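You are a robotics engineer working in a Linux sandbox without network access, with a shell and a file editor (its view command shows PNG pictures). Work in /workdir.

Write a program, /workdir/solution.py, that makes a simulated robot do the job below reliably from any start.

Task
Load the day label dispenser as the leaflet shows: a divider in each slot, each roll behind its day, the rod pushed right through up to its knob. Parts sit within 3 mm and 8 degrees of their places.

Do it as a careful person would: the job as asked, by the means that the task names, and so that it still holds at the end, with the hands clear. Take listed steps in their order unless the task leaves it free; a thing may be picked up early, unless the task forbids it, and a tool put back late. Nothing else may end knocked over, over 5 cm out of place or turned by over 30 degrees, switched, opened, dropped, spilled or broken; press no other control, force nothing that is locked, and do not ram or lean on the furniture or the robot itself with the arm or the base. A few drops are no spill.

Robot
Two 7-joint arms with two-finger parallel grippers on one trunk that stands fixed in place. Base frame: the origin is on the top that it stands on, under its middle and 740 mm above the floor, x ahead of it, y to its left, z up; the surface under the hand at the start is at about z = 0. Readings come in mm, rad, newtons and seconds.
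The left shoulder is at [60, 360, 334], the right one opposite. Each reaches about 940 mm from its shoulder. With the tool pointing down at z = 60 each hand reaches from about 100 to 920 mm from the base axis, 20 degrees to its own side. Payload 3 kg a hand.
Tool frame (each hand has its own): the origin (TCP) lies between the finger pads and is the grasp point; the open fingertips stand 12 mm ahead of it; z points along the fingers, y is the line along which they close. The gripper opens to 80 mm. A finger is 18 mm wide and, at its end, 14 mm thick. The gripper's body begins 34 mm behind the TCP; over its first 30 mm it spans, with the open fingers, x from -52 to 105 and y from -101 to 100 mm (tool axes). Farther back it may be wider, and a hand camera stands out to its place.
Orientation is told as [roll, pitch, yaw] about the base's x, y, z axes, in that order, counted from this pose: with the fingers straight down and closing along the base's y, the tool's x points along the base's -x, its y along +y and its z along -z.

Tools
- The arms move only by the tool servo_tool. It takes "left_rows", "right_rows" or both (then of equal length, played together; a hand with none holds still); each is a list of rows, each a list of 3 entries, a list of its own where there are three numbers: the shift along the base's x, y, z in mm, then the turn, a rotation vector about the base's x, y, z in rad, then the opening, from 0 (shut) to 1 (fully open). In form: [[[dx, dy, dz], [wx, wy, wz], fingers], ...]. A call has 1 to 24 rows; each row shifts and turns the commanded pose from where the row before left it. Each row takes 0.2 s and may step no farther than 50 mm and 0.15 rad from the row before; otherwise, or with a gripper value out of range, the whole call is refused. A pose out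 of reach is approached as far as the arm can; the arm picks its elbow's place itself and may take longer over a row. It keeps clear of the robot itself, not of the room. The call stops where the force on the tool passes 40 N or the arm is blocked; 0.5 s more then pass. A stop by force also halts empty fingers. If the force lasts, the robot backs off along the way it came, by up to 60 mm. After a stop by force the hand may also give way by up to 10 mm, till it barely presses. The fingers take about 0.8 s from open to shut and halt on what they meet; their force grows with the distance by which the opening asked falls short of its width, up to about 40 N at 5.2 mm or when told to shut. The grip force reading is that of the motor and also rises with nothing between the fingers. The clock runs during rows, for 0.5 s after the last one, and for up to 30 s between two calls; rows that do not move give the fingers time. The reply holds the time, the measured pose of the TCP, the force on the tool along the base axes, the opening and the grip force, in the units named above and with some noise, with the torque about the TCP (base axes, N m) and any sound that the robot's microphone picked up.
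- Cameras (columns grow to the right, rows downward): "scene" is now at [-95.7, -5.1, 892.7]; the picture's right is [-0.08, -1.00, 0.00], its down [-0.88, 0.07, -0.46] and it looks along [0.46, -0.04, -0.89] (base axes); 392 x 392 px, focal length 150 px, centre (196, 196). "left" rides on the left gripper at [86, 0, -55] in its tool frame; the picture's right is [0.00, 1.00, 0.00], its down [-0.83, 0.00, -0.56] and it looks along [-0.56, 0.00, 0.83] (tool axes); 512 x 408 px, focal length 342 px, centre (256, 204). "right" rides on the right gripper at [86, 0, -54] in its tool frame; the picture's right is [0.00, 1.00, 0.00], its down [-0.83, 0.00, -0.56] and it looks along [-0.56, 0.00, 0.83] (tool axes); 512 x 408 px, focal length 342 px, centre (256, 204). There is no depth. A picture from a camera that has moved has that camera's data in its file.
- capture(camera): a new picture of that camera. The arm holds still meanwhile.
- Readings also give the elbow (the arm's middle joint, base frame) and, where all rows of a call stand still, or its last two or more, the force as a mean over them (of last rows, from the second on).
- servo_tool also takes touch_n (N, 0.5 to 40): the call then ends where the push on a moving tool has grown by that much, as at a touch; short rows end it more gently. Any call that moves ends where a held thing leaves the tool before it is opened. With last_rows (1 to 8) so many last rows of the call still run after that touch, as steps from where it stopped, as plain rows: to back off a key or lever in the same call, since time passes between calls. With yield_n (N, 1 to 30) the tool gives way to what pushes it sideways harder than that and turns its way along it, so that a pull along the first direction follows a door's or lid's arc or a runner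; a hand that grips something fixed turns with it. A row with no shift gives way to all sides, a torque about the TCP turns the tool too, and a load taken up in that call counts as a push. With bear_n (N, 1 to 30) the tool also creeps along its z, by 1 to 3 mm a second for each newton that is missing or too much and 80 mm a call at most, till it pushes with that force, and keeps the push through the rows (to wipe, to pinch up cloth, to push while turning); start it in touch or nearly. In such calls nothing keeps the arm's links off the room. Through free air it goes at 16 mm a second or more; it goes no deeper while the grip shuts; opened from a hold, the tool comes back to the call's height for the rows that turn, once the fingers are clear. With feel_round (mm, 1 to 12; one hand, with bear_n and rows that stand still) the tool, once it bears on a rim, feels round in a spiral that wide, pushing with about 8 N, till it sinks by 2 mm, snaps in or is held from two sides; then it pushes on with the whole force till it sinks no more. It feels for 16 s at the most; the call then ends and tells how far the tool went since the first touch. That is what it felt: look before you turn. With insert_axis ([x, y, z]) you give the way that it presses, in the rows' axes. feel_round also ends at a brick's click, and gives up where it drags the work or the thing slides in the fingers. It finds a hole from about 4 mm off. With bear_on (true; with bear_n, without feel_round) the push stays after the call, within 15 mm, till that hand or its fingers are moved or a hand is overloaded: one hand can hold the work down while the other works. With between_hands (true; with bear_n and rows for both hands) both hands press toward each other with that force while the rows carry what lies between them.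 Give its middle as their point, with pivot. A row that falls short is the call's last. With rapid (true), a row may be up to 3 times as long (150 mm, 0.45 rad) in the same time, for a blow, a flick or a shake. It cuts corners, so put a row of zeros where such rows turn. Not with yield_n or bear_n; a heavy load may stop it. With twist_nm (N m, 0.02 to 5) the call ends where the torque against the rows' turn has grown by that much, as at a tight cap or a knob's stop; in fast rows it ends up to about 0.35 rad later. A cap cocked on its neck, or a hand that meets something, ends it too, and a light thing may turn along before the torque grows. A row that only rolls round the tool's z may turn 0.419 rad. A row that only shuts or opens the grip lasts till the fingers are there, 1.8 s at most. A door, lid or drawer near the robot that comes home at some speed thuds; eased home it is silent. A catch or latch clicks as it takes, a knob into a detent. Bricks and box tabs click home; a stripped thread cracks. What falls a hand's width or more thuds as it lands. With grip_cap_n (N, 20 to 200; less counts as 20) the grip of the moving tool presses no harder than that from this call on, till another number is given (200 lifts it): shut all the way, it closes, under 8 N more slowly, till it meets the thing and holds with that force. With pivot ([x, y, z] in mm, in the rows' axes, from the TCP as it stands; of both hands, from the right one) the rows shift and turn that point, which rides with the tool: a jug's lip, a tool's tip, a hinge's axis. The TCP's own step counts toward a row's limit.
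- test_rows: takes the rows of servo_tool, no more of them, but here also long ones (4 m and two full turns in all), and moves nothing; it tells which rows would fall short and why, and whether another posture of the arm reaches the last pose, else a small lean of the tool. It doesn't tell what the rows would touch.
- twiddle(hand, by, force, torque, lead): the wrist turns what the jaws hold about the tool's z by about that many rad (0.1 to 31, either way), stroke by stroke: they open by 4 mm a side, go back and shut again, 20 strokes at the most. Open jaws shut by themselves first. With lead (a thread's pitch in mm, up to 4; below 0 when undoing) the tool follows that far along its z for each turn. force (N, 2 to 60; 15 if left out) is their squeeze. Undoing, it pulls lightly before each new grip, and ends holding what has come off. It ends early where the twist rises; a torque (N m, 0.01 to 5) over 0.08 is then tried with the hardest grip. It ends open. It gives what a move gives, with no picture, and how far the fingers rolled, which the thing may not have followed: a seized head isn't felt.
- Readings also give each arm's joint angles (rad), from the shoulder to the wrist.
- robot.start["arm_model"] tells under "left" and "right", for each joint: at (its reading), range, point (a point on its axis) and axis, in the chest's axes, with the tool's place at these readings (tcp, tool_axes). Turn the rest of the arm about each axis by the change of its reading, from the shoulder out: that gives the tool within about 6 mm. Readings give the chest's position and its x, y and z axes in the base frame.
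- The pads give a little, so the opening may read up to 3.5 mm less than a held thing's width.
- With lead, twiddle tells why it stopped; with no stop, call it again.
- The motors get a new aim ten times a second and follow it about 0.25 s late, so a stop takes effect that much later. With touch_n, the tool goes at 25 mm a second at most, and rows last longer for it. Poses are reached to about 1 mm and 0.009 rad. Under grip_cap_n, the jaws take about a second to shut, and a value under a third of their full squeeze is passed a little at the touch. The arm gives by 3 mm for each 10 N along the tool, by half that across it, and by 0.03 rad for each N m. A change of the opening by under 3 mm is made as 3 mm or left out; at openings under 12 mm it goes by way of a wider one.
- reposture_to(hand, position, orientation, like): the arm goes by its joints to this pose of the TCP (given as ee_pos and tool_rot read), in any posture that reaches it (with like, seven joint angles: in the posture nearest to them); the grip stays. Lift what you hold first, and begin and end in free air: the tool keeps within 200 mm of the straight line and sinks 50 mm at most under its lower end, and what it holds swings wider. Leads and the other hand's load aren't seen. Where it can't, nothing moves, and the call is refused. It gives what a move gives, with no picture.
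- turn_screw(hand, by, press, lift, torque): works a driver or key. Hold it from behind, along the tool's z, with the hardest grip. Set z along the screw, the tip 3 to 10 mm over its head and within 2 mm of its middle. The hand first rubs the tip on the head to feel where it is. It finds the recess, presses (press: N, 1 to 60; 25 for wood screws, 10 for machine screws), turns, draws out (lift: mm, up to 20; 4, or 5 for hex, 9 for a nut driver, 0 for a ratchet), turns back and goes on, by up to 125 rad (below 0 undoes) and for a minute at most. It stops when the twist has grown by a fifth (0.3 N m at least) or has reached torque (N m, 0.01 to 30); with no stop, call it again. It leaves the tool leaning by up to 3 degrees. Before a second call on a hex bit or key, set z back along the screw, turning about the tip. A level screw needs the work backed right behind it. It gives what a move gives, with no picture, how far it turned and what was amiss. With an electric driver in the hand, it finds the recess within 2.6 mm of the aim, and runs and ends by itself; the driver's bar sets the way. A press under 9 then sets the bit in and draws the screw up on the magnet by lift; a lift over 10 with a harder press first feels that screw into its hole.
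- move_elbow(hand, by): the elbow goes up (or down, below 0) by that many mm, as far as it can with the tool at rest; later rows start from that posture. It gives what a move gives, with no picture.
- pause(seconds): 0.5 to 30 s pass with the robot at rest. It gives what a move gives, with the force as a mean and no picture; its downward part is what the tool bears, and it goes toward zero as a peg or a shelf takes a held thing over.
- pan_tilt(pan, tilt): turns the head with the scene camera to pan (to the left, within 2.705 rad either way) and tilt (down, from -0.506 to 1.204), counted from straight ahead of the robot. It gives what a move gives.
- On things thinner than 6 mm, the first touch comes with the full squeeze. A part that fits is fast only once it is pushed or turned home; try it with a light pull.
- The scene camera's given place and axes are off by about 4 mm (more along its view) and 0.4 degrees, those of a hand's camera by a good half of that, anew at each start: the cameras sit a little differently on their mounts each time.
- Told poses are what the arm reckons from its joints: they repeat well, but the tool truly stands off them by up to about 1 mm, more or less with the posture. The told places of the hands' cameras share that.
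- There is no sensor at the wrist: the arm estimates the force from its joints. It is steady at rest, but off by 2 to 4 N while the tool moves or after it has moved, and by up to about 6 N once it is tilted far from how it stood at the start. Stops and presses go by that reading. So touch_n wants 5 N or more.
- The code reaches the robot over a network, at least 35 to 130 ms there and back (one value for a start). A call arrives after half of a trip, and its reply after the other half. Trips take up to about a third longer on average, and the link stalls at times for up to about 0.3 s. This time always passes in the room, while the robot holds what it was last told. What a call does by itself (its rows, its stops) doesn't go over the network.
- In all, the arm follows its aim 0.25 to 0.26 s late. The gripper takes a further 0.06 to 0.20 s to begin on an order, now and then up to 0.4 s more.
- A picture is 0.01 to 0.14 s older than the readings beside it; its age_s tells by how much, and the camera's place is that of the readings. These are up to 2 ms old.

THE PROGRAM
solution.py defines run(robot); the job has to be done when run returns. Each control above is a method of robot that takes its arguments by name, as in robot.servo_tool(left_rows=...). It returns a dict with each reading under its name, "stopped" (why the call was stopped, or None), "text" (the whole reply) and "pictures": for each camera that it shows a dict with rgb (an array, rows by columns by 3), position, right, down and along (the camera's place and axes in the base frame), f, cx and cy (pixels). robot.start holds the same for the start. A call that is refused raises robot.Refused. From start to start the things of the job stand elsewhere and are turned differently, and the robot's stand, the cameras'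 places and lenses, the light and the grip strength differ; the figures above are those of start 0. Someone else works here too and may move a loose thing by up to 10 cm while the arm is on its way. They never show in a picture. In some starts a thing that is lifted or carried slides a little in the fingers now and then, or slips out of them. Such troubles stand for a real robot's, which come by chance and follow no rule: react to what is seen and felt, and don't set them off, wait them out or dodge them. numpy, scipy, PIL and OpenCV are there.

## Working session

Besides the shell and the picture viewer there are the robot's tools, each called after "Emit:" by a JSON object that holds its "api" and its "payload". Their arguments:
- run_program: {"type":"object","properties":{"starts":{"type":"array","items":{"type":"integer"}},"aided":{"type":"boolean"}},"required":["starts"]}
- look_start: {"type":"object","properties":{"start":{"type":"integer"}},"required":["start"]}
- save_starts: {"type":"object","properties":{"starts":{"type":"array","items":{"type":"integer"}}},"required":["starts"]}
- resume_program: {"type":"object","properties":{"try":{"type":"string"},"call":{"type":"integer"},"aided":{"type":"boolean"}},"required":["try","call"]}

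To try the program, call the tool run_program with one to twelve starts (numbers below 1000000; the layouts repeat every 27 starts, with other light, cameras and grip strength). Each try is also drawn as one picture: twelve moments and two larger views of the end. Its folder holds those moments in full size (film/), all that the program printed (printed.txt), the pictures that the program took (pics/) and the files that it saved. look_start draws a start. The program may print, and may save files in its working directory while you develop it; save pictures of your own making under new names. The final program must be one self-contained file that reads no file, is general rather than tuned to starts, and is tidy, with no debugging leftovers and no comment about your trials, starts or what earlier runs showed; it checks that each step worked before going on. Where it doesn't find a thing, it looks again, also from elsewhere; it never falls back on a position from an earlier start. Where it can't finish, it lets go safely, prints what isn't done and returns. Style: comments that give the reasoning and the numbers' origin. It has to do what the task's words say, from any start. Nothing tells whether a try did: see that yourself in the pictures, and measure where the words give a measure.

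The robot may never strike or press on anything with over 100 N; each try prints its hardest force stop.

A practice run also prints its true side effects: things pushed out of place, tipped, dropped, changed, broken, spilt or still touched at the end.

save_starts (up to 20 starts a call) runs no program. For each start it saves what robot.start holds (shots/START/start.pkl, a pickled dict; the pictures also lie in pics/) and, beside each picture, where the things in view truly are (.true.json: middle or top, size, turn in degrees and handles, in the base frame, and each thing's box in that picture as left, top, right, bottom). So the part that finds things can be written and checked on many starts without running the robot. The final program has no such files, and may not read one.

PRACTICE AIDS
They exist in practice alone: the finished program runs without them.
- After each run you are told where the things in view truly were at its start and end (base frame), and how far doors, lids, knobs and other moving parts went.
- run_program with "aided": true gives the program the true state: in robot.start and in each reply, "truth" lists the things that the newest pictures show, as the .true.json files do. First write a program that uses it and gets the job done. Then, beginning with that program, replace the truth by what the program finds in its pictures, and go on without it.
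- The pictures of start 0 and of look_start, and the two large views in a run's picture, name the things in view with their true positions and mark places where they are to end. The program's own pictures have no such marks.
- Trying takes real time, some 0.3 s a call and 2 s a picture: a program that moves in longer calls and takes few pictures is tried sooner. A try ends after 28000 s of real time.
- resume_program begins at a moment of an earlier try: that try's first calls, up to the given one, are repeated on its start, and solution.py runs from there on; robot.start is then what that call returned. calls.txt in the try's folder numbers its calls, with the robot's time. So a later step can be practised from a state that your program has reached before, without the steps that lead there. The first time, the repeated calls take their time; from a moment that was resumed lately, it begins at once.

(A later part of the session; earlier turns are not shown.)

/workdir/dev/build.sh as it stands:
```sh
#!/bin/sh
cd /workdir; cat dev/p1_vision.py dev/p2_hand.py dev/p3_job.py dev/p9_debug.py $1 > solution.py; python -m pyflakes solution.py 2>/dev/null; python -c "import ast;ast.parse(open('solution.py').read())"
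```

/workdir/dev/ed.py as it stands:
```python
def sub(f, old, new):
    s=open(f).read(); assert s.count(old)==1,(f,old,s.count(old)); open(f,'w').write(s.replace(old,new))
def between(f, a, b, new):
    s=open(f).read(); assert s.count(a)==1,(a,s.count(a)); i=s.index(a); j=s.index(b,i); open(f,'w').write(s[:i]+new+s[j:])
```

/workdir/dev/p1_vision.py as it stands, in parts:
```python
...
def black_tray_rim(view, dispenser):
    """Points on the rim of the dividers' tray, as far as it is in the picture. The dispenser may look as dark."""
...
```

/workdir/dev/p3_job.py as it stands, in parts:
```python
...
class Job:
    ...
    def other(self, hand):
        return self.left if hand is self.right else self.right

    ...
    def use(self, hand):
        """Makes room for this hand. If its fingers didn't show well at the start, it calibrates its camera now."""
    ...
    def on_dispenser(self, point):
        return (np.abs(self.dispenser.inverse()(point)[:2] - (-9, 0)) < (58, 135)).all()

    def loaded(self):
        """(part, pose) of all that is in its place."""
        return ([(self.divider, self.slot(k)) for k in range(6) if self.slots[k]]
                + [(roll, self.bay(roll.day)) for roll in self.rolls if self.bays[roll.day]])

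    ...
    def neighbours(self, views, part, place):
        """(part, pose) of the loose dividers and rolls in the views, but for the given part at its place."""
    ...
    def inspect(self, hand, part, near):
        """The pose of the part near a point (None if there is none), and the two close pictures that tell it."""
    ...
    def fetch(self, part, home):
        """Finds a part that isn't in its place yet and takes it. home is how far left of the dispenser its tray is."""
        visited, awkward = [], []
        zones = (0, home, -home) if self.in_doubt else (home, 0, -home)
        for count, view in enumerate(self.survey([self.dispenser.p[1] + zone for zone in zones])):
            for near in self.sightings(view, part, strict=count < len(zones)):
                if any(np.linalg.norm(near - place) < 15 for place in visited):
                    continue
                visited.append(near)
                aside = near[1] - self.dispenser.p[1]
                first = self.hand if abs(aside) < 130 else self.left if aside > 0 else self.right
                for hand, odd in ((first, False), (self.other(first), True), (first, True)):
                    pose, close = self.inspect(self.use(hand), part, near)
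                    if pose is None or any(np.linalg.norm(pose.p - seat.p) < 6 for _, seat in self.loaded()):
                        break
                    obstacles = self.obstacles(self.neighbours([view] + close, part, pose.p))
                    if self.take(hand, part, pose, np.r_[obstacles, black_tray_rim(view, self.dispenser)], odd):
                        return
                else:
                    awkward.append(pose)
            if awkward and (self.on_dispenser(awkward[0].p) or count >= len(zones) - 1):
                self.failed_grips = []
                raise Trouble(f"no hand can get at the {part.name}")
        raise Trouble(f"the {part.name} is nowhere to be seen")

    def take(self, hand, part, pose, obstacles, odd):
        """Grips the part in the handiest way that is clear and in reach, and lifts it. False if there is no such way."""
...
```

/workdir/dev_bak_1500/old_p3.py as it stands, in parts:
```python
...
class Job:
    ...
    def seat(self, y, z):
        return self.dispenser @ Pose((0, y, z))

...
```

```bash
cd /workdir; cat dev/p0_doc.py; cat dev/p2_hand.py; cat dev/e_div.py dev/e_q.py; cat dev/p9_debug.py
```

```text
"""Loads the day label dispenser: six dividers, seven rolls, then the rod.

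All is found and measured with the hand cameras, by fitting the parts' outlines to the pictures.
A held part and the dispenser are measured in the same picture, so the errors of arm and camera
cancel, and the last millimetres of every move go by feel. Each step ends with a look at what it
did. After any trouble it looks at how things stand and starts that step over.
"""


# ---------------------------------------------------------------- moving
DOWN = np.diag([-1.0, 1.0, -1.0])  # the tool's axes with the fingers straight down
OPEN = 80.0
LEAN = 0.55  # leaning out this far, a hand reaches close to its shoulder and its camera looks straight down
TRAVEL = 145.0  # from this height a carried part passes 20 over a seated roll, the highest thing on the counter


class Trouble(Exception):
    """A step went wrong; it is worth looking again and starting the step over."""


class Bumped(Trouble):
    pass


class Stuck(Trouble):
    pass


def tool(p, pitch=0.0, yaw=0.0, roll=0.0):
    return Pose(p, turn(Z * yaw) @ turn(Y * pitch) @ turn(X * roll) @ DOWN)


def spin_between(a, b):
    return Rotation.from_matrix(b.R @ a.R.T).as_rotvec()


def skin(corners):
    """Points some 5 mm apart on the surface of a convex body."""
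    spans = [np.linspace(low, high, int((high - low) / 5) + 2) for low, high in zip(corners.min(0), corners.max(0))]
    points = np.stack(np.meshgrid(*spans), -1).reshape(-1, 3)
    planes = ConvexHull(corners).equations
    outside = (points @ planes[:, :3].T + planes[:, 3]).max(1)
    return np.r_[corners, points[(outside < 0.1) & (outside > -4)]]


def clearance(pose, opening, points):
    """How many mm a hand at this pose stays clear of the points and of the counter with its trays."""
    # Boxes in the tool's frame, each from one corner to the other: palm, body, camera and wrist; then the fingers.
    body = [((-20, -101, -50), (20, 101, -34)), ((-32, -101, -105), (32, 101, -50)),
            ((32, -22, -88), (110, 22, -45)), ((-52, -52, -200), (52, 52, -105))]
    fingers = [((-9, side * opening / 2, back), (9, side * (opening / 2 + thickness), front)) for side in (-1, 1)
               for thickness, back, front in ((14, -8, 12), (21, -20, -8), (27, -34, -20))]
    boxes = np.array(body + fingers)
    centres, halves = boxes.mean(1), np.abs(boxes[:, 1] - boxes[:, 0]) / 2
    gaps = (np.abs(pose.inverse()(points)[:, None] - centres) - halves).max(2)
    heights = pose(centres)[:, 2] - halves @ np.abs(pose.R[2])
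    # The body has to stay over the trays' rims; the fingertips may come down on the counter, as they go by feel.
    return min(gaps.min(initial=np.inf), heights[:len(body)].min() - 20, heights[len(body):].min() + 8)


class Hand:
    def __init__(self, robot, name, readings):
        self.robot, self.name, self.readings = robot, name, readings
        self.side = 1 if name == "left" else -1
        self.shoulder = np.array([60.0, 360.0 * self.side, 334.0])
        self.aim, self.opening, self.first_joints = self.pose, OPEN, list(readings[name + "_joint angles"])
        view = View(robot.start["pictures"][name])
        self.lens = self.pose.inverse() @ view.told
        self.mount = find_mount(view, self.lens)
        self.held = None  # the held part's pose in the tool's frame
        self.grip, self.held_width = None, 0.0

    @property
    def pose(self):
        rotation = Rotation.from_euler("xyz", self.readings[self.name + "_tool_rot"]).as_matrix()
        return Pose(self.readings[self.name + "_ee_pos"], rotation @ DOWN)

    @property
    def width(self):
        return self.readings[self.name + "_gripper_width"]

    def rows(self, poses):
        return {self.name + "_rows": [[(b.p - a.p).tolist(), spin_between(a, b).tolist(), self.opening / OPEN]
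                                      for a, b in zip([self.aim] + list(poses), poses)]}

    def heading(self, pose):
        """The pose as place, lean (a rotation vector) and yaw. The yaw is counted within the wrist's range,
        whose middle lies 45 degrees inward of the direction in which the arm points."""
        axis = np.cross(-Z, pose.R[:, 2])
        lean = unit(axis) * np.arctan2(np.linalg.norm(axis), -pose.R[2, 2])
        centre = np.arctan2(*(pose.p - self.shoulder)[1::-1]) - self.side * np.pi / 4
        yaw = centre + (Pose(R=turn(-lean) @ pose.R).yaw - centre + np.pi) % (2 * np.pi) - np.pi
        return np.r_[pose.p, lean, yaw]

    def path(self, poses, step, angle):
        """Steps of at most step mm and angle rad through the poses, turning the way round that the wrist can."""
        path, start = [], self.heading(self.aim)
        for pose in poses:
            change = self.heading(pose) - start
            if abs(change[6]) > 5.8:  # more than the wrist's whole range: a small turn across the count's seam
                change[6] -= np.sign(change[6]) * 2 * np.pi
            count = int(max(np.linalg.norm(change[:3]) / step, (np.linalg.norm(change[3:6]) + abs(change[6])) / angle)) + 1
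            for mark in start + np.arange(1, count + 1)[:, None] / count * change:
                path.append(Pose(mark[:3], turn(mark[3:6]) @ turn(Z * mark[6]) @ DOWN))
            start = mark
        return path

    def reaches(self, *poses):
        """Only the ends of rows are tested, so the way is cut into as many as one call takes."""
        paths = (self.path(poses, step, step / 200) for step in (60, 90, 130, 200, 400, 4000))
        try:
            rows = self.rows(next(path for path in paths if len(path) <= 24))
            return "every row is in reach" in self.robot.test_rows(**rows)["text"]
        except self.robot.Refused:
            return False

    def play(self, poses, step, **limits):
        """Moves through the poses in rows of at most step mm. Tells whether it got to the last."""
        path = self.path(poses, step, 0.14)
        for first in range(0, len(path), 24):
            part = path[first:first + 24]
            self.readings.update(self.robot.servo_tool(**self.rows(part), **limits))
            stopped = self.readings["stopped"] or ""
            # A row that is out of reach ends the call without a word, so the pose has to tell.
            arrived = (not stopped and np.linalg.norm(self.pose.p - part[-1].p) < 5
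                       and np.linalg.norm(spin_between(self.pose, part[-1])) < 0.06)
            self.aim = part[-1] if arrived else self.pose
            if self.held is not None and ("left the tool" in stopped or self.width < self.held_width / 2):
                self.held = None
                raise Trouble("the part slipped out of the fingers")
            if not arrived:
                return False
        return True

    def go(self, *poses, step=45.0, rest=0):
        """A move through free air; rest adds rows that stand still, in which the arm settles."""
        way = [self.aim] + self.path(poses, step, 0.14)
        if self.play(poses + poses[-1:] * rest, step):
            return
        if not self.readings["stopped"]:
            raise Stuck(f"the {self.name} hand didn't get where it was sent")
        # Only the way it came is known to be free.
        passed = np.argmin([np.linalg.norm(pose.p - self.aim.p) for pose in way])
        self.play(way[:passed][:-4:-1], step)
        raise Bumped(f"the {self.name} hand ran into something")

    def feel(self, pose, force=10.0, slack=2.0, tries=5, step=5.0):
        """Moves gently until it touches. Gives the distance that is left.

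        The force reading jumps by some newtons as the arm starts and stops,
        so a touch counts only once a second try gets no farther.
        """
        left = np.inf
        for _ in range(tries):
            arrived = self.play((pose,), step, touch_n=force)
            before, left = left, np.linalg.norm(self.pose.p - pose.p)
            if arrived or left < slack or before - left < 1.0:
                break
        return left

    def open(self, opening):
        self.held, self.opening = None, opening
        self.play((self.aim,), 1.0)

    def grasp(self, part, thickness):
        """Shuts the fingers on a part and checks by their opening that they have it."""
        self.open(0.0)
        if self.readings["stopped"]:  # a fingertip caught on the counter, and the stop halted the fingers too
            self.open(0.0)
        # The pads give by up to 3.5, and a part that is taken by its edges may turn to a narrower way.
        if not max(min(thickness - 3.5, 0.85 * thickness), 1.2) < self.width < thickness + 2:
            return False
        self.held, self.held_width = self.pose.inverse() @ part, self.width
        return True

    def holding_at(self, part):
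        """The tool pose that puts the held part at this pose."""
        return part @ self.held.inverse()

    def above(self, pose, z=TRAVEL):
        """The pose raised to a height, and moved outward if the wrist would come within 295 of the shoulder's axis."""
        outward = (pose((0, 0, -210)) - self.shoulder) * (1, 1, 0)
        return pose.shifted(Z * max(z - pose.p[2], 0) + unit(outward) * np.clip(295 - np.linalg.norm(outward), 0, 50))

    def rise(self, z=TRAVEL):
        if self.aim.p[2] < z - 5:
            self.go(self.aim.shifted(Z * min(z - self.aim.p[2], 40)), self.above(self.aim, z), step=30)

    def unwind(self):
        """Goes by its joints to a posture like its first. An arm that is wound to its ends follows no straight way."""
        self.readings.update(self.robot.reposture_to(hand=self.name, position=[350, 420 * self.side, 350],
                                                     orientation=[0, 0.45, 0], like=self.first_joints))
        self.aim = self.pose

    def eye_at(self, place, pitch=LEAN, yaw=0.0, roll=0.0):
        """The tool pose that puts the camera at this place."""
        return tool(place, pitch, yaw, roll) @ Pose(-self.lens.p)

    def eye_on(self, target, distance, pitch=LEAN, yaw=0.0, roll=0.0):
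        """The tool pose from which the target shows in the middle of what the fingers leave free."""
        sight = tool(target, pitch, yaw, roll).R @ self.lens.R @ unit(np.array([0, -0.15, 1]))
        return self.eye_at(target - distance * sight, pitch, yaw, roll)

    def look(self):
        view = View(self.robot.capture(camera=self.name)["pictures"][self.name], self.mount or Pose())
        view.tool = view.told @ self.lens.inverse()
        return view

    def look_from(self, *poses):
        self.go(*poses, rest=1)
        view = self.look()
        if np.linalg.norm(view.tool.p - self.aim.p) > 2:  # more than the arm's lag: the count of rows is off
            self.aim = view.tool
        return view
OFF = 3.0
DROP.update(p=0.5, span=(1.5, 7.5), kinds='d', max=2, seed=12)
def do(self):
    for hand in self.hands: hand.rise(350)
    self.use(self.left); self.use(self.right); self.seek_dispenser()
    while not all(self.slots):
        self.attempt(self.load_divider)
Job.do = do
OFF = 2.0


# ======== development only
import pickle, time, traceback
np.set_printoptions(suppress=True, linewidth=200, precision=2)
DBG = {'truth': None, 'n': 0, 'file': open('log.txt', 'w'), 't': 0}
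def fmt(a):
    if isinstance(a, Pose): return '<%s %s>' % (np.round(a.p, 2), np.round(np.degrees(Rotation.from_matrix(a.R).as_rotvec()), 2))
    if isinstance(a, (float, np.floating)): return '%.2f' % a
    if isinstance(a, np.ndarray): return np.array2string(a, precision=4)
    return str(a)
def log(*a):
    DBG['file'].write('[%d %.0fs] ' % (DBG['n'], DBG['t']) + ' '.join(fmt(x) for x in a) + '\n'); DBG['file'].flush()
_look = Hand.look
def look(self):
    v = _look(self)
    e = v.tool.p - self.aim.p; w = spin_between(self.aim, v.tool)
    if np.linalg.norm(e) > OFF or np.linalg.norm(w) > OFF / 100: log('   off', self.name, np.round(e, 1), np.round(w, 3))
    pickle.dump({'told': (v.told.p, v.told.R), 'mount': ((self.mount or Pose()).p, (self.mount or Pose()).R), 'hand': self.name, 'pic': DBG['pic'], 'truth': DBG['truth'],
                 'tool': (v.tool.p, v.tool.R), 'held': None if self.held is None else (self.held.p, self.held.R)}, open('v%03d.pkl' % DBG['n'], 'wb'))
    return v
Hand.look = look
class Spy:
    def __init__(s, robot):
        s.r = robot; s.start = dict(robot.start); s.Refused = robot.Refused
        s.start['pictures'] = dict(s.start.get('pictures') or {})
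        for h in ('left', 'right'):
            if h not in s.start['pictures']: s.start['pictures'][h] = s.capture(camera=h)['pictures'][h]
        if 'left_ee_pos' not in s.start: s.start.update(s.pause(seconds=0.5))
    def __getattr__(s, name):
        def call(**kw):
            r = getattr(s.r, name)(**kw); DBG['n'] += 1
            if 'truth' in r: DBG['truth'] = r['truth']
            DBG['t'] = r.get('time_s', DBG['t'])
            if 'left_elbow' in r: DBG['arms'] = [np.array(r[h + k]) for h in ('left', 'right') for k in ('_ee_pos', '_elbow', '_joint angles')]
            if name == 'capture': DBG['pic'] = r['pictures'][kw['camera']]
            elif name == 'test_rows':
                if 'every row is in reach' not in r['text']: log('   test', r['text'][:150].replace('\n', ' '), *(DBG.get('arms', ()) if 'other arm' in r['text'] else ()))
            else:
                extra = [l[:90] for l in r['text'].split('\n') if not l.startswith(('left', 'right', 'chest', 'head', 'time', 'stops so far'))]
                h = 'left' if 'left_rows' in kw or kw.get('hand') == 'left' else 'right'
                if extra: log('   !', extra, r[h + '_force'], r[h + '_ee_pos'])
            return r
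        return call
SKIP = (); OFF = 0.0
_init = Job.__init__
def init(self, robot): _init(self, robot); DBG['job'] = self
Job.__init__ = init
def report():
    T = DBG['truth'] or []
    D = [t for t in T if t['name'] == 'day label dispenser']
    if not D: return
    P = upright(np.array(D[0]['centre']) * (1, 1, 0), np.radians(D[0]['yaw'] + 90)) @ Pose((8.9, 0, 0))
    for t in T:
        if 'tray' not in t['name'] and 'leaflet' not in t['name']: log('  TRUE', t['name'], np.round(P.inverse()(t['centre']), 1), t['yaw'] - D[0]['yaw'], t['tilt'])
_run = run
def run(robot):
    try: _run(Spy(robot))
    except Exception: log(traceback.format_exc()); raise
    finally: report()
# ---- practice only: let go of a carried part at a random moment
DROP = {'p': 0.0, 'span': (0.3, 8.5), 'at': None, 'rng': None, 'kinds': 'drx', 'max': 99, 'n': 0}
_grasp = Hand.grasp
def grasp(self, *a, **k):
    ok = _grasp(self, *a, **k); DROP['at'] = None
    log('closed', self.width)
    kind = 'd' if self.width < 5 else 'x' if self.width < 12 else 'r' if self.width < 30 else 'o'
    if DROP['rng'] is None: DROP['rng'] = np.random.default_rng(int(abs(self.mount.p[0]) * 1e5) + DROP.get('seed', 0))
    if ok and kind in DROP['kinds'] and DROP['n'] < DROP['max'] and not DBG['job'].in_doubt and DROP['rng'].random() < DROP['p']:
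        DROP['at'] = DBG['t'] + DROP['rng'].uniform(*DROP['span']); DROP['hand'] = self
    return ok
Hand.grasp = grasp
def servo_tool(s, **kw):
    call = Spy.__getattr__(s, 'servo_tool'); h = DROP.get('hand')
    if DROP['at'] is not None and h.held is not None and h.name + '_rows' in kw:
        rows = kw[h.name + '_rows']; k = max(0, int((DROP['at'] - DBG['t']) / 0.2))
        if k < len(rows):
            DROP['at'] = None; DROP['n'] += 1
            rows = [list(r) for r in rows[:k + 2]]
            for r in rows[k:]: r[2] = (h.width + 12) / 80
            r = call(**{**kw, h.name + '_rows': rows + [[[0, 0, 0], [0, 0, 0], rows[-1][2]]] * 2}); log('INJECTED DROP at', np.array(r[h.name + '_ee_pos']))
            return call(**{h.name + '_rows': [[[0, 0, 0], [0, 0, 0], 0]]})
    return call(**kw)
Spy.servo_tool = servo_tool
def print(*a): log('PRINT', *a)
```

```bash
cd /workdir; sed -n 495,522p dev/p3_job.py; cat dev/p1_vision.py
```

```text
        """Comes last, as a roll creeps on for a while after it is let go, and again when the dispenser is nudged."""
        self.use(self.left).rise(150)
        for roll in self.rolls:
            for tries_left in (3, 2, 1, 0):
                off = self.check_bay(roll)
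                if not self.bays[roll.day]:
                    raise Trouble(f"the {roll.name} doesn't show in its bay")
                if np.linalg.norm(off.p[:2]) < 2.0 and abs(off.yaw) < 0.08 or not tries_left:
                    break
                self.centre_roll(roll, off)

    # ---- the rod

    def locate_rod(self, hand):
        yaws = np.radians(np.arange(0, 360, 0.5))
        for view in self.survey([self.dispenser.p[1] + zone for zone in (-330, 0)]):
            guesses = [rod_from_knob([view], view.at_height(middle(hull), 18), yaws, 0.0) for hull in knob_blobs(view)]
            for rod, score in sorted(guesses, key=lambda guess: -guess[1])[:2]:
                log("rod guess", rod, score)
                if score < 3.5 or self.on_dispenser(rod((0, -SHAFT - KNOB / 2, 0))):
                    continue
                # Two pictures from either side of it give its height and slope.
                centre = rod((0, -SHAFT * 0.6, 0)) * (1, 1, 0)
                places = [hand.eye_at(centre + side * rod.R[:, 0] + Z * 420, 0.45) for side in (-70, 70)]
                if not self.use(hand).reaches(*places):
                    places = [hand.eye_at(centre + (60, side, 400), 0.6) for side in (-70, 70)]
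                views = [hand.look_from(place) for place in places]
                pixels = [min(map(middle, knob_blobs(each)), default=None,
import contextlib
import itertools

import cv2
import numpy as np
from scipy.optimize import least_squares
from scipy.spatial import ConvexHull
from scipy.spatial.transform import Rotation

# ---------------------------------------------------------------- the parts
# Lengths are in mm and were measured in calibrated hand-camera pictures.
# Dispenser frame: origin on the counter under the middle of the rod's line,
# X to the back, Y toward Monday, Z up. Dividers and rolls have their origin in
# their hole and y along it; the rod has its origin at its tip, y toward it.
DAYS = ("Monday", "Tuesday", "Wednesday", "Thursday", "Friday", "Saturday", "Sunday")
COLOURS = np.array([(30, 70, 170), (215, 185, 25), (175, 35, 35), (100, 60, 40),
                    (35, 115, 50), (205, 100, 25)], float)  # Monday to Saturday; Sunday is black
PITCH = 33.0                                      # from one day's bay to the next
LABEL_HALF = 15.1                                 # half the width of a day's patch on the front
LABEL_EDGES = ((-60.34, 12.76), (-41.79, 29.60))  # (X, Z) of its lower and upper edge
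SLOT_RIM = 31.0                                   # height of the slots' mouths
DIVIDER_SEAT = 46.0                               # height of a seated divider's hole
DIVIDER_FOOT = 41.0                               # from its hole down to its lower edge
DIVIDER_HALF = 33.0                               # half its width; the slot is 1.3 longer than the divider
ROLL_SEAT = 45.0                                  # height of a seated roll's axis
ROLL_RADIUS, ROLL_HALF = 26.5, 13.0
ROLL_FLATS = 20                                   # its tread has flats, and it rolls on until it rests on one
WALL = 122.0                                      # |Y| of the end walls' outer faces
HOLE = 45.5                                       # height of the rod's holes in them
SHAFT, SHAFT_RADIUS = 256.0, 4.5                  # from the rod's tip to its knob
KNOB, KNOB_RADIUS = 26.0, 12.0
TRAY, TRAY_RIM = 4.0, 12.0                        # a tray's floor and rim over the counter

X, Y, Z = np.eye(3)


def unit(v):
    return v / np.maximum(np.linalg.norm(v, axis=-1, keepdims=True), 1e-9)


def turn(vector):
    return Rotation.from_rotvec(vector).as_matrix()


class Pose:
    """A place and three axes (the columns of R)."""

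    def __init__(self, p=(0, 0, 0), R=np.eye(3)):
        self.p, self.R = np.array(p, float), np.array(R, float)

    def __call__(self, points):
        return np.asarray(points, float) @ self.R.T + self.p

    def __matmul__(self, other):
        return Pose(self(other.p), self.R @ other.R)

    def inverse(self):
        return Pose(-self.p @ self.R, self.R.T)

    def shifted(self, by):
        return Pose(self.p + by, self.R)

    def nudged(self, six):
        """Shifted and turned in its own axes."""
        return self @ Pose(six[:3], turn(six[3:6]))

    @property
    def yaw(self):
        return np.arctan2(-self.R[0, 1], self.R[1, 1])


def upright(p, yaw):
    return Pose(p, turn(Z * yaw))


# A shape tells, for an eye at a given place in the part's frame, the convex
# pieces whose outlines show. Each comes with the way (in RGB) in which the
# picture changes from outside to inside, or with None where that isn't known.
LIGHTER = unit(np.ones(3))
TINTS = unit(COLOURS - COLOURS.mean(1, keepdims=True))


def ring(radius, count=32):
    angles = np.arange(count) * 2 * np.pi / count
    return radius * np.c_[np.cos(angles), np.sin(angles)]


def prism(outline, y0, y1):
    return np.array([(x, y, z) for y in (y0, y1) for x, z in outline])


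def label_shape(eye):
    return [(prism(LABEL_EDGES, (3 - k) * PITCH - LABEL_HALF, (3 - k) * PITCH + LABEL_HALF), TINTS[k])
            for k in range(6)]


# A 66 x 26 foot with square corners that tapers to an arc of radius 23 round the hole; 3 thick.
DIVIDER = prism(np.r_[ring(23.0)[:17], [(s * DIVIDER_HALF, z) for s in (-1, 1) for z in (-15, -DIVIDER_FOOT)]],
                -1.5, 1.5)


def divider_shape(eye):
    return [(DIVIDER, LIGHTER)]


def seated_divider_shape(eye):
    return [(DIVIDER[DIVIDER[:, 2] > -DIVIDER_FOOT], LIGHTER)]  # its foot is hidden in the slot


def roll_shape(day):
    def shape(eye):
        # The colour ends 1.5 short of a side, at a white margin, unless the coloured side itself shows.
        ends = [s * (ROLL_HALF if s * eye[1] > 2 * ROLL_HALF else ROLL_HALF - 1.5) for s in (-1, 1)]
        return [(prism(ring(ROLL_RADIUS), *ends), TINTS[day] if day < 6 else -LIGHTER)]
    return shape


ROD_KNOB = prism(ring(KNOB_RADIUS, 16), -SHAFT - KNOB, -SHAFT)
ROD_SHAFT = np.r_[prism(ring(SHAFT_RADIUS, 16), -SHAFT, -5), prism(ring(1.5, 8), -5, 0)]


def rod_shape(eye):
    return [(ROD_KNOB, TINTS[2]), (ROD_SHAFT, None)]  # the steel mirrors whatever is around it


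# The dispenser as an obstacle: the front, floor and back of its trough, and its two end walls.
DISPENSER = [prism(outline, -130, 130) for outline in (
    [(-62, 0), (-62, 12), (-41, SLOT_RIM), (-23, SLOT_RIM), (-10, 20), (-10, 0)],
    [(-10, 0), (-10, 20), (10, 20), (10, 0)], [(10, 0), (10, 20), (23, SLOT_RIM), (45, SLOT_RIM), (45, 0)])] + [
    prism([(s * x, z) for s in (-1, 1) for x, z in ((36, SLOT_RIM), (22, 56), (10, 66))], side * 114, side * WALL)
    for side in (-1, 1)]

# The holder that a divider stands in on its tray, in the divider's frame.
HOLDER = prism([(x, z) for x in (-25, 25) for z in (-42, -27)], -8, 8)

# The leaflet stands like a tent along the back of the work place, 265 high, and tips or slides at a touch.
LEAFLET = prism([(497, 0), (590, 270), (600, 270)], -330, 250)

# A finger's dark pad, with its rounded tip, in the tool's frame when the gripper is fully open.
PAD = [(-9.3, -5.2), (9.3, -5.2)] + [(x + 4.2 * np.sign(x + 1e-6), z + 7) for x, z in ring(5.0, 24)[:13]]
PADS = [prism(PAD, s * 40.4, s * 49.1) for s in (-1, 1)]


# ---------------------------------------------------------------- seeing
FINGER_ROW = 280  # the fingers hide picture rows beyond this one


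class View:
    """A hand camera's picture, with its colour cast and exposure taken out."""

    def __init__(self, picture, mount=Pose()):
        u, _, v = np.linalg.svd(np.array([picture[k] for k in ("right", "down", "along")]).T)
        self.told = Pose(picture["position"], u @ v)
        self.camera = self.told @ mount
        self.f, self.centre = picture["f"], np.array([picture["cx"], picture["cy"]]) - 0.5
        rgb = cv2.GaussianBlur(picture["rgb"].astype(np.float32), (0, 0), 0.7)
        self.size = np.array(rgb.shape[1::-1])
        pixels = rgb[::4, ::4].reshape(-1, 3) + 1
        grey = pixels.mean(1)
        # Counter and trays are grey and fill most of any picture.
        cast = np.median((pixels / grey[:, None])[(grey > np.percentile(grey, 30)) & (grey < 245)], axis=0)
        self.rgb = (rgb / cast * 200 / np.percentile(grey, 95)).astype(np.float32)
        self.grey = self.rgb.mean(2)
        self.tint = self.rgb - self.grey[:, :, None]
        self.strength = np.linalg.norm(self.tint, axis=2)

    def project(self, points):
        q = self.camera.inverse()(points)
        return self.centre + self.f * q[..., :2] / np.maximum(q[..., 2:], 1.0)

    def at_height(self, pixels, z):
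        """Where the sight lines through these pixels pass the height z."""
        camera, pixels = self.camera, np.asarray(pixels, float)
        rays = np.concatenate([(pixels - self.centre) / self.f, np.ones_like(pixels[..., :1])], -1) @ camera.R.T
        return camera.p + rays * (z - camera.p[2]) / np.minimum(rays[..., 2:], -0.05)

    def shows(self, pixels, margin=4, rows=FINGER_ROW):
        return ((pixels > margin) & (pixels < np.minimum(self.size - 1 - margin, (np.inf, rows)))).all(-1)

    def sample(self, pixels):
        pixels = np.asarray(pixels, np.float32)
        return cv2.remap(self.rgb, pixels[..., 0], pixels[..., 1], cv2.INTER_LINEAR, borderMode=cv2.BORDER_REPLICATE)

    def steps(self, pixels, inward, ways, reach):
        """Offset and height of the clearest colour step across each outline point."""
        s = np.arange(-reach - 1, reach + 1.01, 0.5)
        line = pixels[:, None] + s[:, None] * inward[:, None]
        along = inward[:, None, ::-1] * (1, -1)
        profile = sum(self.sample(line + side * along) for side in (-1, 0, 1)) / 3
        change = profile[:, 2:] - profile[:, :-2]
        rise = np.where(ways.any(1)[:, None], (change * ways[:, None]).sum(2), np.linalg.norm(change, axis=2))
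        peaks = rise[:, 1:-1] * ((rise[:, 1:-1] >= rise[:, :-2]) & (rise[:, 1:-1] >= rise[:, 2:]))
        k = np.argmax(peaks / (1 + (s[2:-2] / reach) ** 2), axis=1)  # of two like steps the nearer is meant
        a, b, c = (rise[np.arange(len(k)), k + d] for d in (0, 1, 2))
        offset = s[2:-2][k] + 0.5 * np.clip(0.5 * (a - c) / np.minimum(a - 2 * b + c, -1e-6), -1, 1)
        return offset, peaks[np.arange(len(k)), k]

    def outline(self, shape, pose, rows=FINGER_ROW):
        """Points every 3 pixels on the shape's outline: in the part, in the picture, inward, and their colour way."""
        found = []
        for corners, way in shape(pose.inverse()(self.camera.p)):
            depth = self.camera.inverse()(pose(corners))[:, 2]
            if depth.min() < 10:
                continue
            pixels = self.project(pose(corners))
            a = ConvexHull(pixels, qhull_options="QJ").vertices
            b = np.roll(a, -1)
            length = np.linalg.norm(pixels[b] - pixels[a], axis=1)
            ends = np.cumsum(length)
            marks = np.arange(1.5, ends[-1], max(3.0, ends[-1] / 600))
            side = np.searchsorted(ends, marks)
            a, b, t = a[side], b[side], 1 - (ends[side] - marks) / length[side]
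            t = t * depth[a] / (t * depth[a] + (1 - t) * depth[b])  # even steps in the picture, not in the part
            points = corners[a] + t[:, None] * (corners[b] - corners[a])
            inward = unit(pixels[b] - pixels[a])[:, ::-1] * (-1, 1)
            ways = np.tile(np.zeros(3) if way is None else way, (len(t), 1))
            found.append(np.c_[points, self.project(pose(points)), inward, ways])
        found = np.concatenate(found + [np.zeros((0, 10))])
        return np.split(found[self.shows(found[:, 3:5], rows=rows)], (3, 5, 7), axis=1)


def grid(*spans):
    """All combinations of values; each span is (largest value either way, step)."""
    axes = [np.arange(-reach, reach + 1e-9, step) for reach, step in spans]
    return np.stack(np.meshgrid(*axes), -1).reshape(-1, len(spans))


def search(view, shape, pose, shifts, rows=FINGER_ROW):
    """The pose, moved by that one of the shifts (in its own axes) at which the shape's outline shows best."""
    points, _, inward, ways = view.outline(shape, pose, rows)
    if not len(points):
        return pose
    pixels = view.project(pose(points + shifts[:, None]))
    rise = ((view.sample(pixels + 2 * inward) - view.sample(pixels - 2 * inward)) * ways).sum(2)
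    # The root keeps a short, bright stretch from outweighing a long, faint one.
    return pose @ Pose(shifts[np.sqrt(np.maximum(rise, 0)).mean(1).argmax()])


def fit(views, shape, pose, spread, reaches=(6, 4, 2, 2), rows=FINGER_ROW):
    """Moves a shape until its outline lies on the edges in the pictures.

    spread tells how far it may be off (mm and rad in its own axes; 0 holds it),
    reaches how many pixels away edges are sought in each round.
    Gives the pose and the share of the outline that lies on an edge.
    """
    spread = np.array(spread, float)
    free, x, share = spread > 0, np.zeros(6), 0.0

    def misses(values, seen):
        x[free] = values * spread[free]
        now = pose.nudged(x)
        return np.concatenate([((view.project(now(points)) - pixels) * inward).sum(1)
                               for view, points, pixels, inward in seen] + [0.5 * values])

    for reach in reaches:
        seen, total = [], 0
        for view in views:
            points, pixels, inward, ways = view.outline(shape, pose.nudged(x), rows)
            total += len(points)
            if len(points):
                offset, height = view.steps(pixels, inward, ways, reach)
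                clear = height > 4  # twice the grain of a noisy camera
                seen.append((view, points[clear], (pixels + offset[:, None] * inward)[clear], inward[clear]))
        if sum(len(points) for _, points, _, _ in seen) < 15:
            return pose, 0.0
        result = least_squares(misses, x[free] / spread[free], args=(seen,), loss="soft_l1", f_scale=0.5, max_nfev=12)
        share = np.sum(np.abs(misses(result.x, seen)[:-free.sum()]) < 1.0) / total
    return pose.nudged(x), share


def find_mount(view, lens):
    """How the camera sits against its told place, from where the open fingers show; None if they don't.

    lens is the told camera in the tool's frame. The camera's tilt can't be told from
    a shift here, but at 0.003 rad it is worth 0.3 mm at the distances that matter.
    """
    def shape(eye):
        return [(lens.inverse()(pad), -LIGHTER) for pad in PADS]

    pose = search(view, shape, view.told, grid((7.5, 0.75), (7.5, 0.75), (13.5, 1.5)), np.inf)
    pose, share = fit([view], shape, pose, (3, 3, 5, 0, 0, 0.005), (3, 2, 2), np.inf)
    return pose.inverse() @ view.told if share > 0.6 else None


def disc(width):
    return cv2.getStructuringElement(cv2.MORPH_ELLIPSE, (width, width))


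def filled(view, hull):
    return cv2.fillConvexPoly(np.zeros(view.grey.shape, np.uint8), hull.astype(np.int32), 1) > 0


def silhouette(view, corners):
    """The pixels that a convex body covers, and 3 more all round."""
    hull = cv2.convexHull(view.project(corners).astype(np.float32))
    return cv2.dilate(filled(view, hull).astype(np.uint8), disc(7)) > 0


def blobs(view, mask, z, areas, gap=0.0, solid=0.0):
    """Outlines (pixels) of the patches of a mask whose area, if they lie at height z, is within areas (mm^2).

    Gaps of up to gap mm within a patch are bridged.
    """
    mask = mask[:FINGER_ROW].astype(np.uint8)
    width = int(gap * view.f / (view.camera.p[2] - z)) | 1
    mask = cv2.morphologyEx(mask, cv2.MORPH_CLOSE, disc(width))
    found = []
    for contour in cv2.findContours(mask, cv2.RETR_LIST, cv2.CHAIN_APPROX_SIMPLE)[0]:
        if cv2.contourArea(contour, oriented=True) > 0:  # a hole's outline runs the other way round
            continue
        hull = cv2.convexHull(contour)[:, 0].astype(float)
        if cv2.contourArea(contour) < solid * cv2.contourArea(hull.astype(np.float32)):
            continue
        if len(hull) > 2 and areas[0] < cv2.contourArea(view.at_height(hull, z)[:, :2].astype(np.float32)) < areas[1]:
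            found.append(hull)
    return found


def day_of(view, hull):
    """The day whose colour a blob has. Hue decides, as it stays the same where a colour blurs into white or grey."""
    inside = filled(view, hull)
    strength = np.percentile(view.strength[inside], 70)  # the rest may be print, margins or core
    day = int(np.argmax(TINTS @ np.median(view.tint[inside & (view.strength >= strength)], axis=0)))
    if strength < 16:
        return 6
    return (5 if strength > 70 else 3) if day in (3, 5) else day  # brown is a weak orange: 40 against 120


def day_blobs(view, day, z, areas, gap):
    """The blobs of a day's colour. How far a colour bleeds hangs on the camera, so several cuts are tried."""
    if day == 6:
        masks = [(view.grey < level) & (view.strength < 20) for level in (50, 75, 110)]
    else:
        hue = np.isin((view.tint @ TINTS.T).argmax(2), (3, 5) if day in (3, 5) else day)
        masks = [hue & (view.strength > level) for level in (16, 32, 56)]
    return [hull for mask in masks for hull in blobs(view, mask, z, areas, gap) if day_of(view, hull) == day]


def middle(hull):
    return np.array(cv2.minAreaRect(hull.astype(np.float32))[0])


def match_blobs(sightings, shape, pose, spread):
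    """Moves a shape until it spans its blob in each (view, blob) in 24 directions. Gives the pose and the miss in mm."""
    directions, spread = ring(1.0, 24), np.array(spread, float)
    free, x = spread > 0, np.zeros(6)
    spans = [(view, shape(pose.inverse()(view.camera.p))[0][0], (hull @ directions.T).max(0) + 0.5)
             for view, hull in sightings]

    def misses(values):
        x[free] = values * spread[free]
        now = pose.nudged(x)
        return np.concatenate([(view.project(now(corners)) @ directions.T).max(0) - span
                               for view, corners, span in spans] + [0.3 * values])

    result = least_squares(misses, np.zeros(free.sum()), loss="soft_l1", max_nfev=25, ftol=1e-3)
    view = sightings[0][0]
    miss = np.abs(misses(result.x)[:-free.sum()]).mean() * np.linalg.norm(pose.p - view.camera.p) / view.f
    return pose.nudged(x), miss


def find_dispenser(view):
    """The dispenser's pose from the row of day patches on its front, or None."""
    x, z = np.mean(LABEL_EDGES, axis=0)
    patches = [(day, view.at_height(middle(hull), z)) for day in range(6)
               for hull in day_blobs(view, day, z, (200, 1100), gap=0)]  # one is 30 x 25
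    best, best_share = None, 0.5
    for day, a in patches:
        for other, b in patches:
            if 2 <= other - day <= 3 and abs(np.linalg.norm(a - b) - (other - day) * PITCH) < 6:
                R = turn(Z * np.arctan2(b[0] - a[0], a[1] - b[1]))
                guess = Pose(a - R @ (x, (3 - day) * PITCH, z), R)
                if best is None or np.linalg.norm(guess.p - best.p) > 8:
                    pose, share = fit([view], label_shape, guess, (5, 5, 5, 0, 0, 0.1))
                    if share > best_share and abs(pose.p[2]) < 15:
                        best, best_share = pose, share
    return best


FLAT = turn(X * np.pi / 2)      # lays a divider or roll on its side
FLIP = Pose(R=turn(Z * np.pi))  # swaps its two like faces


class Part:
    """How to find a divider or a roll, be it standing, lying or leaning."""

    def guesses(self, view, hull):
        """Standing and lying poses for a blob, each with the spread that keeps it so."""
        for yaw in np.arange(4) * np.pi / 4:
            yield upright(view.at_height(middle(hull), TRAY + self.foot), yaw), (30, 30, 0, 0, 0, 1)
        for yaw in self.lying_yaws:
            lying = Pose(view.at_height(middle(hull), TRAY + self.thickness / 2), turn(Z * yaw) @ FLAT)
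            yield lying, (30, 0, 30, 0, 1, 0)

    def find(self, view, hulls=None):
        """(miss in mm, pose, blob) for what may be such a part: the likeliest first, and one for each place."""
        found = []
        for hull in self.blobs(view) if hulls is None else hulls:
            pose, miss = min((match_blobs([(view, hull)], self.shape, *guess) for guess in self.guesses(view, hull)),
                             key=lambda match: match[1])
            found.append((miss, pose, hull))
        found.sort(key=lambda match: match[0])
        return [match for k, match in enumerate(found)
                if all(np.linalg.norm(middle(match[2]) - middle(better[2])) > 10 for better in found[:k])]

    def measure(self, views, near):
        """The pose of the part near a point, from two close pictures, and the share of its outline that shows."""
        sightings = []
        for view in views:
            hulls = [hull for hull in self.blobs(view)
                     if cv2.pointPolygonTest(hull.astype(np.float32), view.project(near), True) > -25]
            sightings += [(view, hull) for _, _, hull in self.find(view, hulls)[:1]]
        if not sightings:
            return None, 0.0
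        spread = np.array([1, 1, 1, 0.03, 0.03 * (self.spins == 1), 0.03])
        matches = [match_blobs(sightings, self.shape, guess, 20 * spread) for guess, _ in self.guesses(*sightings[0])]
        matches.sort(key=lambda match: match[1])
        pose, share = max((fit(views, self.shape, guess, 3 * spread, (4, 3, 2, 2)) for guess, _ in matches[:3]),
                          key=lambda result: result[1])
        # A part that leans somewhere gives poor blobs, so the fit is begun again from all round the best so far.
        for jolt in np.random.default_rng(0).normal(size=(60, 6)) * spread * (4, 4, 6, 6, 9, 4):
            if share > 0.66:
                break
            other, other_share = fit(views, self.shape, pose.nudged(jolt), 4 * spread, (10, 6, 4, 3, 2, 2))
            if other_share > share and np.linalg.norm((other.p - near)[:2]) < 25:
                pose, share = other, other_share
        # What stands or lies within a few degrees of square most likely does so exactly.
        axis = pose.R[:, 1]
        if abs(axis[2]) < 0.07 and (self.spins > 1 or pose.R[2, 2] > 0.997):
            square = fit(views, self.shape, upright(pose.p, pose.yaw), (3, 3, 3, 0, 0, 0.1), (3, 2, 2))
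        elif abs(axis[2]) > 0.97:
            level = Pose(pose.p, turn(np.cross(axis, Z * np.sign(axis[2]))) @ pose.R)
            square = fit(views, self.shape, level, spread * (3, 3, 3, 0, 3, 0), (3, 2, 2))
        else:
            return pose, share
        return square if square[1] > share - 0.08 else (pose, share)


class Divider(Part):
    name, thickness, foot, across = "divider", 3.0, DIVIDER_FOOT, 2 * DIVIDER_HALF
    spins, lying_yaws = 1, np.arange(6) * np.pi / 3
    corners, shape = DIVIDER, staticmethod(divider_shape)

    def blobs(self, view):
        # Their tray shows at 40 to 75 and their shaded side at 100 or more. On the counter they are
        # only some 20 lighter, so there a divider is sought as a smooth patch with an edge all round.
        # In the dispenser that side may not show at all, and its lit rim is left as a crescent.
        crescents = blobs(view, (view.grey > 125) & (view.strength < 25), 25, (100, 4800))
        masks = [view.grey > level for level in (85, 110, 140, 185)]
        smooth = cv2.GaussianBlur(view.grey, (0, 0), 1.0)
        slope = np.hypot(*np.gradient(smooth))
        for level in (1.0, 1.5, 2.5, 4.0):
            _, patches = cv2.connectedComponents(cv2.erode(((slope < level) & (smooth > 100)).astype(np.uint8), None))
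            masks += [cv2.dilate((patches == k).astype(np.uint8), disc(7))  # the edge itself is given back
                      for k in 1 + np.flatnonzero(np.bincount(patches.ravel())[1:] > 400)]
        return crescents + [hull for mask in masks for hull in blobs(view, mask, 25, (100, 4800), solid=0.7)]


class Roll(Part):
    thickness, foot, across = 2 * ROLL_HALF, ROLL_RADIUS, 2 * ROLL_RADIUS
    spins, lying_yaws = ROLL_FLATS, (0.0,)
    corners = prism(ring(ROLL_RADIUS), -ROLL_HALF, ROLL_HALF)

    def __init__(self, day):
        self.day, self.name, self.shape = day, f"{DAYS[day]} roll", roll_shape(day)

    def fills(self, view, hull):
        """Whether a patch looks like this roll. An empty bay is as black as Sunday, but has no light print or core."""
        inner = filled(view, 0.65 * hull + 0.35 * middle(hull))
        return day_of(view, hull) == self.day and (self.day < 6 or np.mean(view.grey[inner] > 110) > 0.03)

    def blobs(self, view):
        return [hull for hull in day_blobs(view, self.day, 35, (600, 3800), gap=7) if self.fills(view, hull)]


def black_tray_rim(view, dispenser):
    """Points on the rim of the dividers' tray, as far as it is in the picture. The dispenser may look as dark."""
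    apart = ~silhouette(view, dispenser(np.concatenate(DISPENSER)))
    hulls = [hull for level in (75, 95, 115)
             for hull in blobs(view, (view.grey < level) & apart, TRAY_RIM, (20000, 100000), solid=0.8)]
    if not hulls:
        return np.zeros((0, 3))
    corners = view.at_height(hulls[0], TRAY_RIM)
    rim = np.linspace(corners, np.roll(corners, 1, axis=0), 60).reshape(-1, 3)
    return np.r_[rim, rim - Z * (TRAY_RIM - TRAY)]


def tread_middle(view, bay):
    """How far back of its bay's middle a roll lies, seen from above; None if no roll shows.

    The white gaps between its labels can pass for its outline, so its ends are sought from outside:
    its colour, or Sunday's white margins, outshine the dark dispenser there.
    """
    steps = np.arange(-32, 32.1, 0.25)
    across = unit(np.cross(Y, bay.inverse()(view.camera.p)))
    points = steps[:, None, None] * across + np.arange(-12.5, 12.6, 0.5)[:, None] * Y
    shine = view.sample(view.project(bay(points))).max((1, 2))
    tread = steps[shine > max(shine[0], shine[-1]) + 30]
    return (tread[0] + tread[-1]) / 2 if len(tread) and abs(np.ptp(tread) - 2 * ROLL_RADIUS - 2) < 2.5 else None


def best_shaft(views, starts, ends):
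    """Of the lines from starts to ends, the index of the one that shows both edges of the shaft best, and how well."""
    starts, ends = np.broadcast_arrays(starts, ends)
    points = starts[:, None] + np.linspace(0.03, 0.95, 30)[:, None] * (ends - starts)[:, None]
    score = 0
    for view in views:
        side = unit(np.cross((ends - starts)[:, None], points - view.camera.p))
        steps = []
        for sign in (-1, 1):
            outer, inner = (view.project(points + sign * side * (SHAFT_RADIUS + d)) for d in (1.5, -1.5))
            steps.append(np.abs(view.sample(outer) - view.sample(inner)).mean(2) * view.shows(outer))
        # The root keeps a short, bright stretch from outweighing a long, faint one.
        score = score + np.sqrt(np.minimum(*steps)).mean(1) / len(views)
    return score.argmax(), score.max()


def rod_pose(knob_end, tip):
    along = unit(tip - knob_end)
    across = unit(np.cross(along, Z))
    return Pose(knob_end + SHAFT * along, np.c_[across, along, np.cross(across, along)])


def rod_from_knob(views, knob, yaws, tilts):
    """The rod's pose among the given directions from the knob's middle, and how well its shaft shows."""
    yaw, tilt = (a.ravel() for a in np.meshgrid(yaws, tilts))
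    along = np.c_[-np.sin(yaw) * np.cos(tilt), np.cos(yaw) * np.cos(tilt), np.sin(tilt)]
    starts, ends = knob + along * KNOB / 2, knob + along * (KNOB / 2 + SHAFT)
    best, score = best_shaft(views, starts, ends)
    return rod_pose(starts[best], ends[best]), score


def knob_blobs(view):
    return day_blobs(view, 2, 18, (300, 1300), gap=3)  # it is as red as Wednesday, and 24 x 26


def meeting_point(views, pixels):
    """The point nearest to the sight lines through one pixel of each view."""
    eyes = [view.camera.p for view in views]
    rays = [unit(view.at_height(pixel, 0) - eye) for view, pixel, eye in zip(views, pixels, eyes)]
    across = [np.eye(3) - np.outer(ray, ray) for ray in rays]
    return np.linalg.solve(sum(across), sum(a @ eye for a, eye in zip(across, eyes)))
```

```bash
cd /workdir; cp -r dev dev_bak_1545; cd dev; python - <<'E'
from ed import *
between('p3_job.py', "                for hand, odd in ((first, False), (self.other(first), True), (first, True)):", "            if awkward and (self.on_dispenser", '''                for hand, odd in ((first, False), (self.other(first), True), (first, True)):
                    pose, close = self.inspect(self.use(hand), part, near)
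                    if pose is not None and all(np.linalg.norm(pose.p - seat.p) > 6 for _, seat in self.loaded()):
                        obstacles = self.obstacles(self.neighbours([view] + close, part, pose.p))
                        if self.take(hand, part, pose, np.r_[obstacles, black_tray_rim(view, self.dispenser)], odd):
                            return
                        awkward.append(pose.p)
                    elif not awkward or np.linalg.norm(awkward[-1] - near) > 50:  # else it is there, but shows badly
                        break
''')
sub('p3_job.py', "            if awkward and (self.on_dispenser(awkward[0].p) or count >= len(zones) - 1):", "            if awkward and (self.on_dispenser(awkward[0]) or count >= len(zones) - 1):")
E
cd ..; sh dev/build.sh dev/e_q.py; cat dev/sum.py | head -50; cat dev/final.sh
```

```text
import sys,re,glob
import numpy as np
for d in sys.argv[1:]:
    L=open(d+'/log.txt').read().split('\n')
    print('==',d)
    for l in L:
        if re.search(r'TROUBLE|INJECTED|Traceback|Error|hand over|rod shift|passed its limit| take \w+ (tread|end-on|odd)',l): print(' ',l[:140])
    worst=[];rod=None
    for l in L:
        m=re.search(r'TRUE (.*?) \[(.*?)\] (\S+) (\S+)',l)
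        if not m: continue
        p=np.array(m[2].split(),float); n=m[1]
        if 'label roll' in n: k='mon tue wed thu fri sat sun'.split().index(n[:3]); worst.append((n[:3],np.linalg.norm(p-(0,(3-k)*33,45))))
        elif 'divider' in n: worst.append(('div',np.linalg.norm([p[0],(p[1]%33)-16.5,p[2]-37])))
        elif 'rod' in n: worst.append(('rod',np.linalg.norm(p-(0,-7,44))))
    print('  end',L[-2][:12],' '.join('%s %.1f'%w for w in worst))
#!/bin/sh
cd /workdir; cat dev/p0_doc.py dev/p1_vision.py dev/p2_hand.py dev/p3_job.py | grep -v -E '^\s*log\(' | sed -e 's/left = \(hand.feel(.*)\) *#L$/\1/' > solution.py
python -m pyflakes solution.py; awk 'length > 120 {print FILENAME": "FNR": "length}' solution.py; wc solution.py
```

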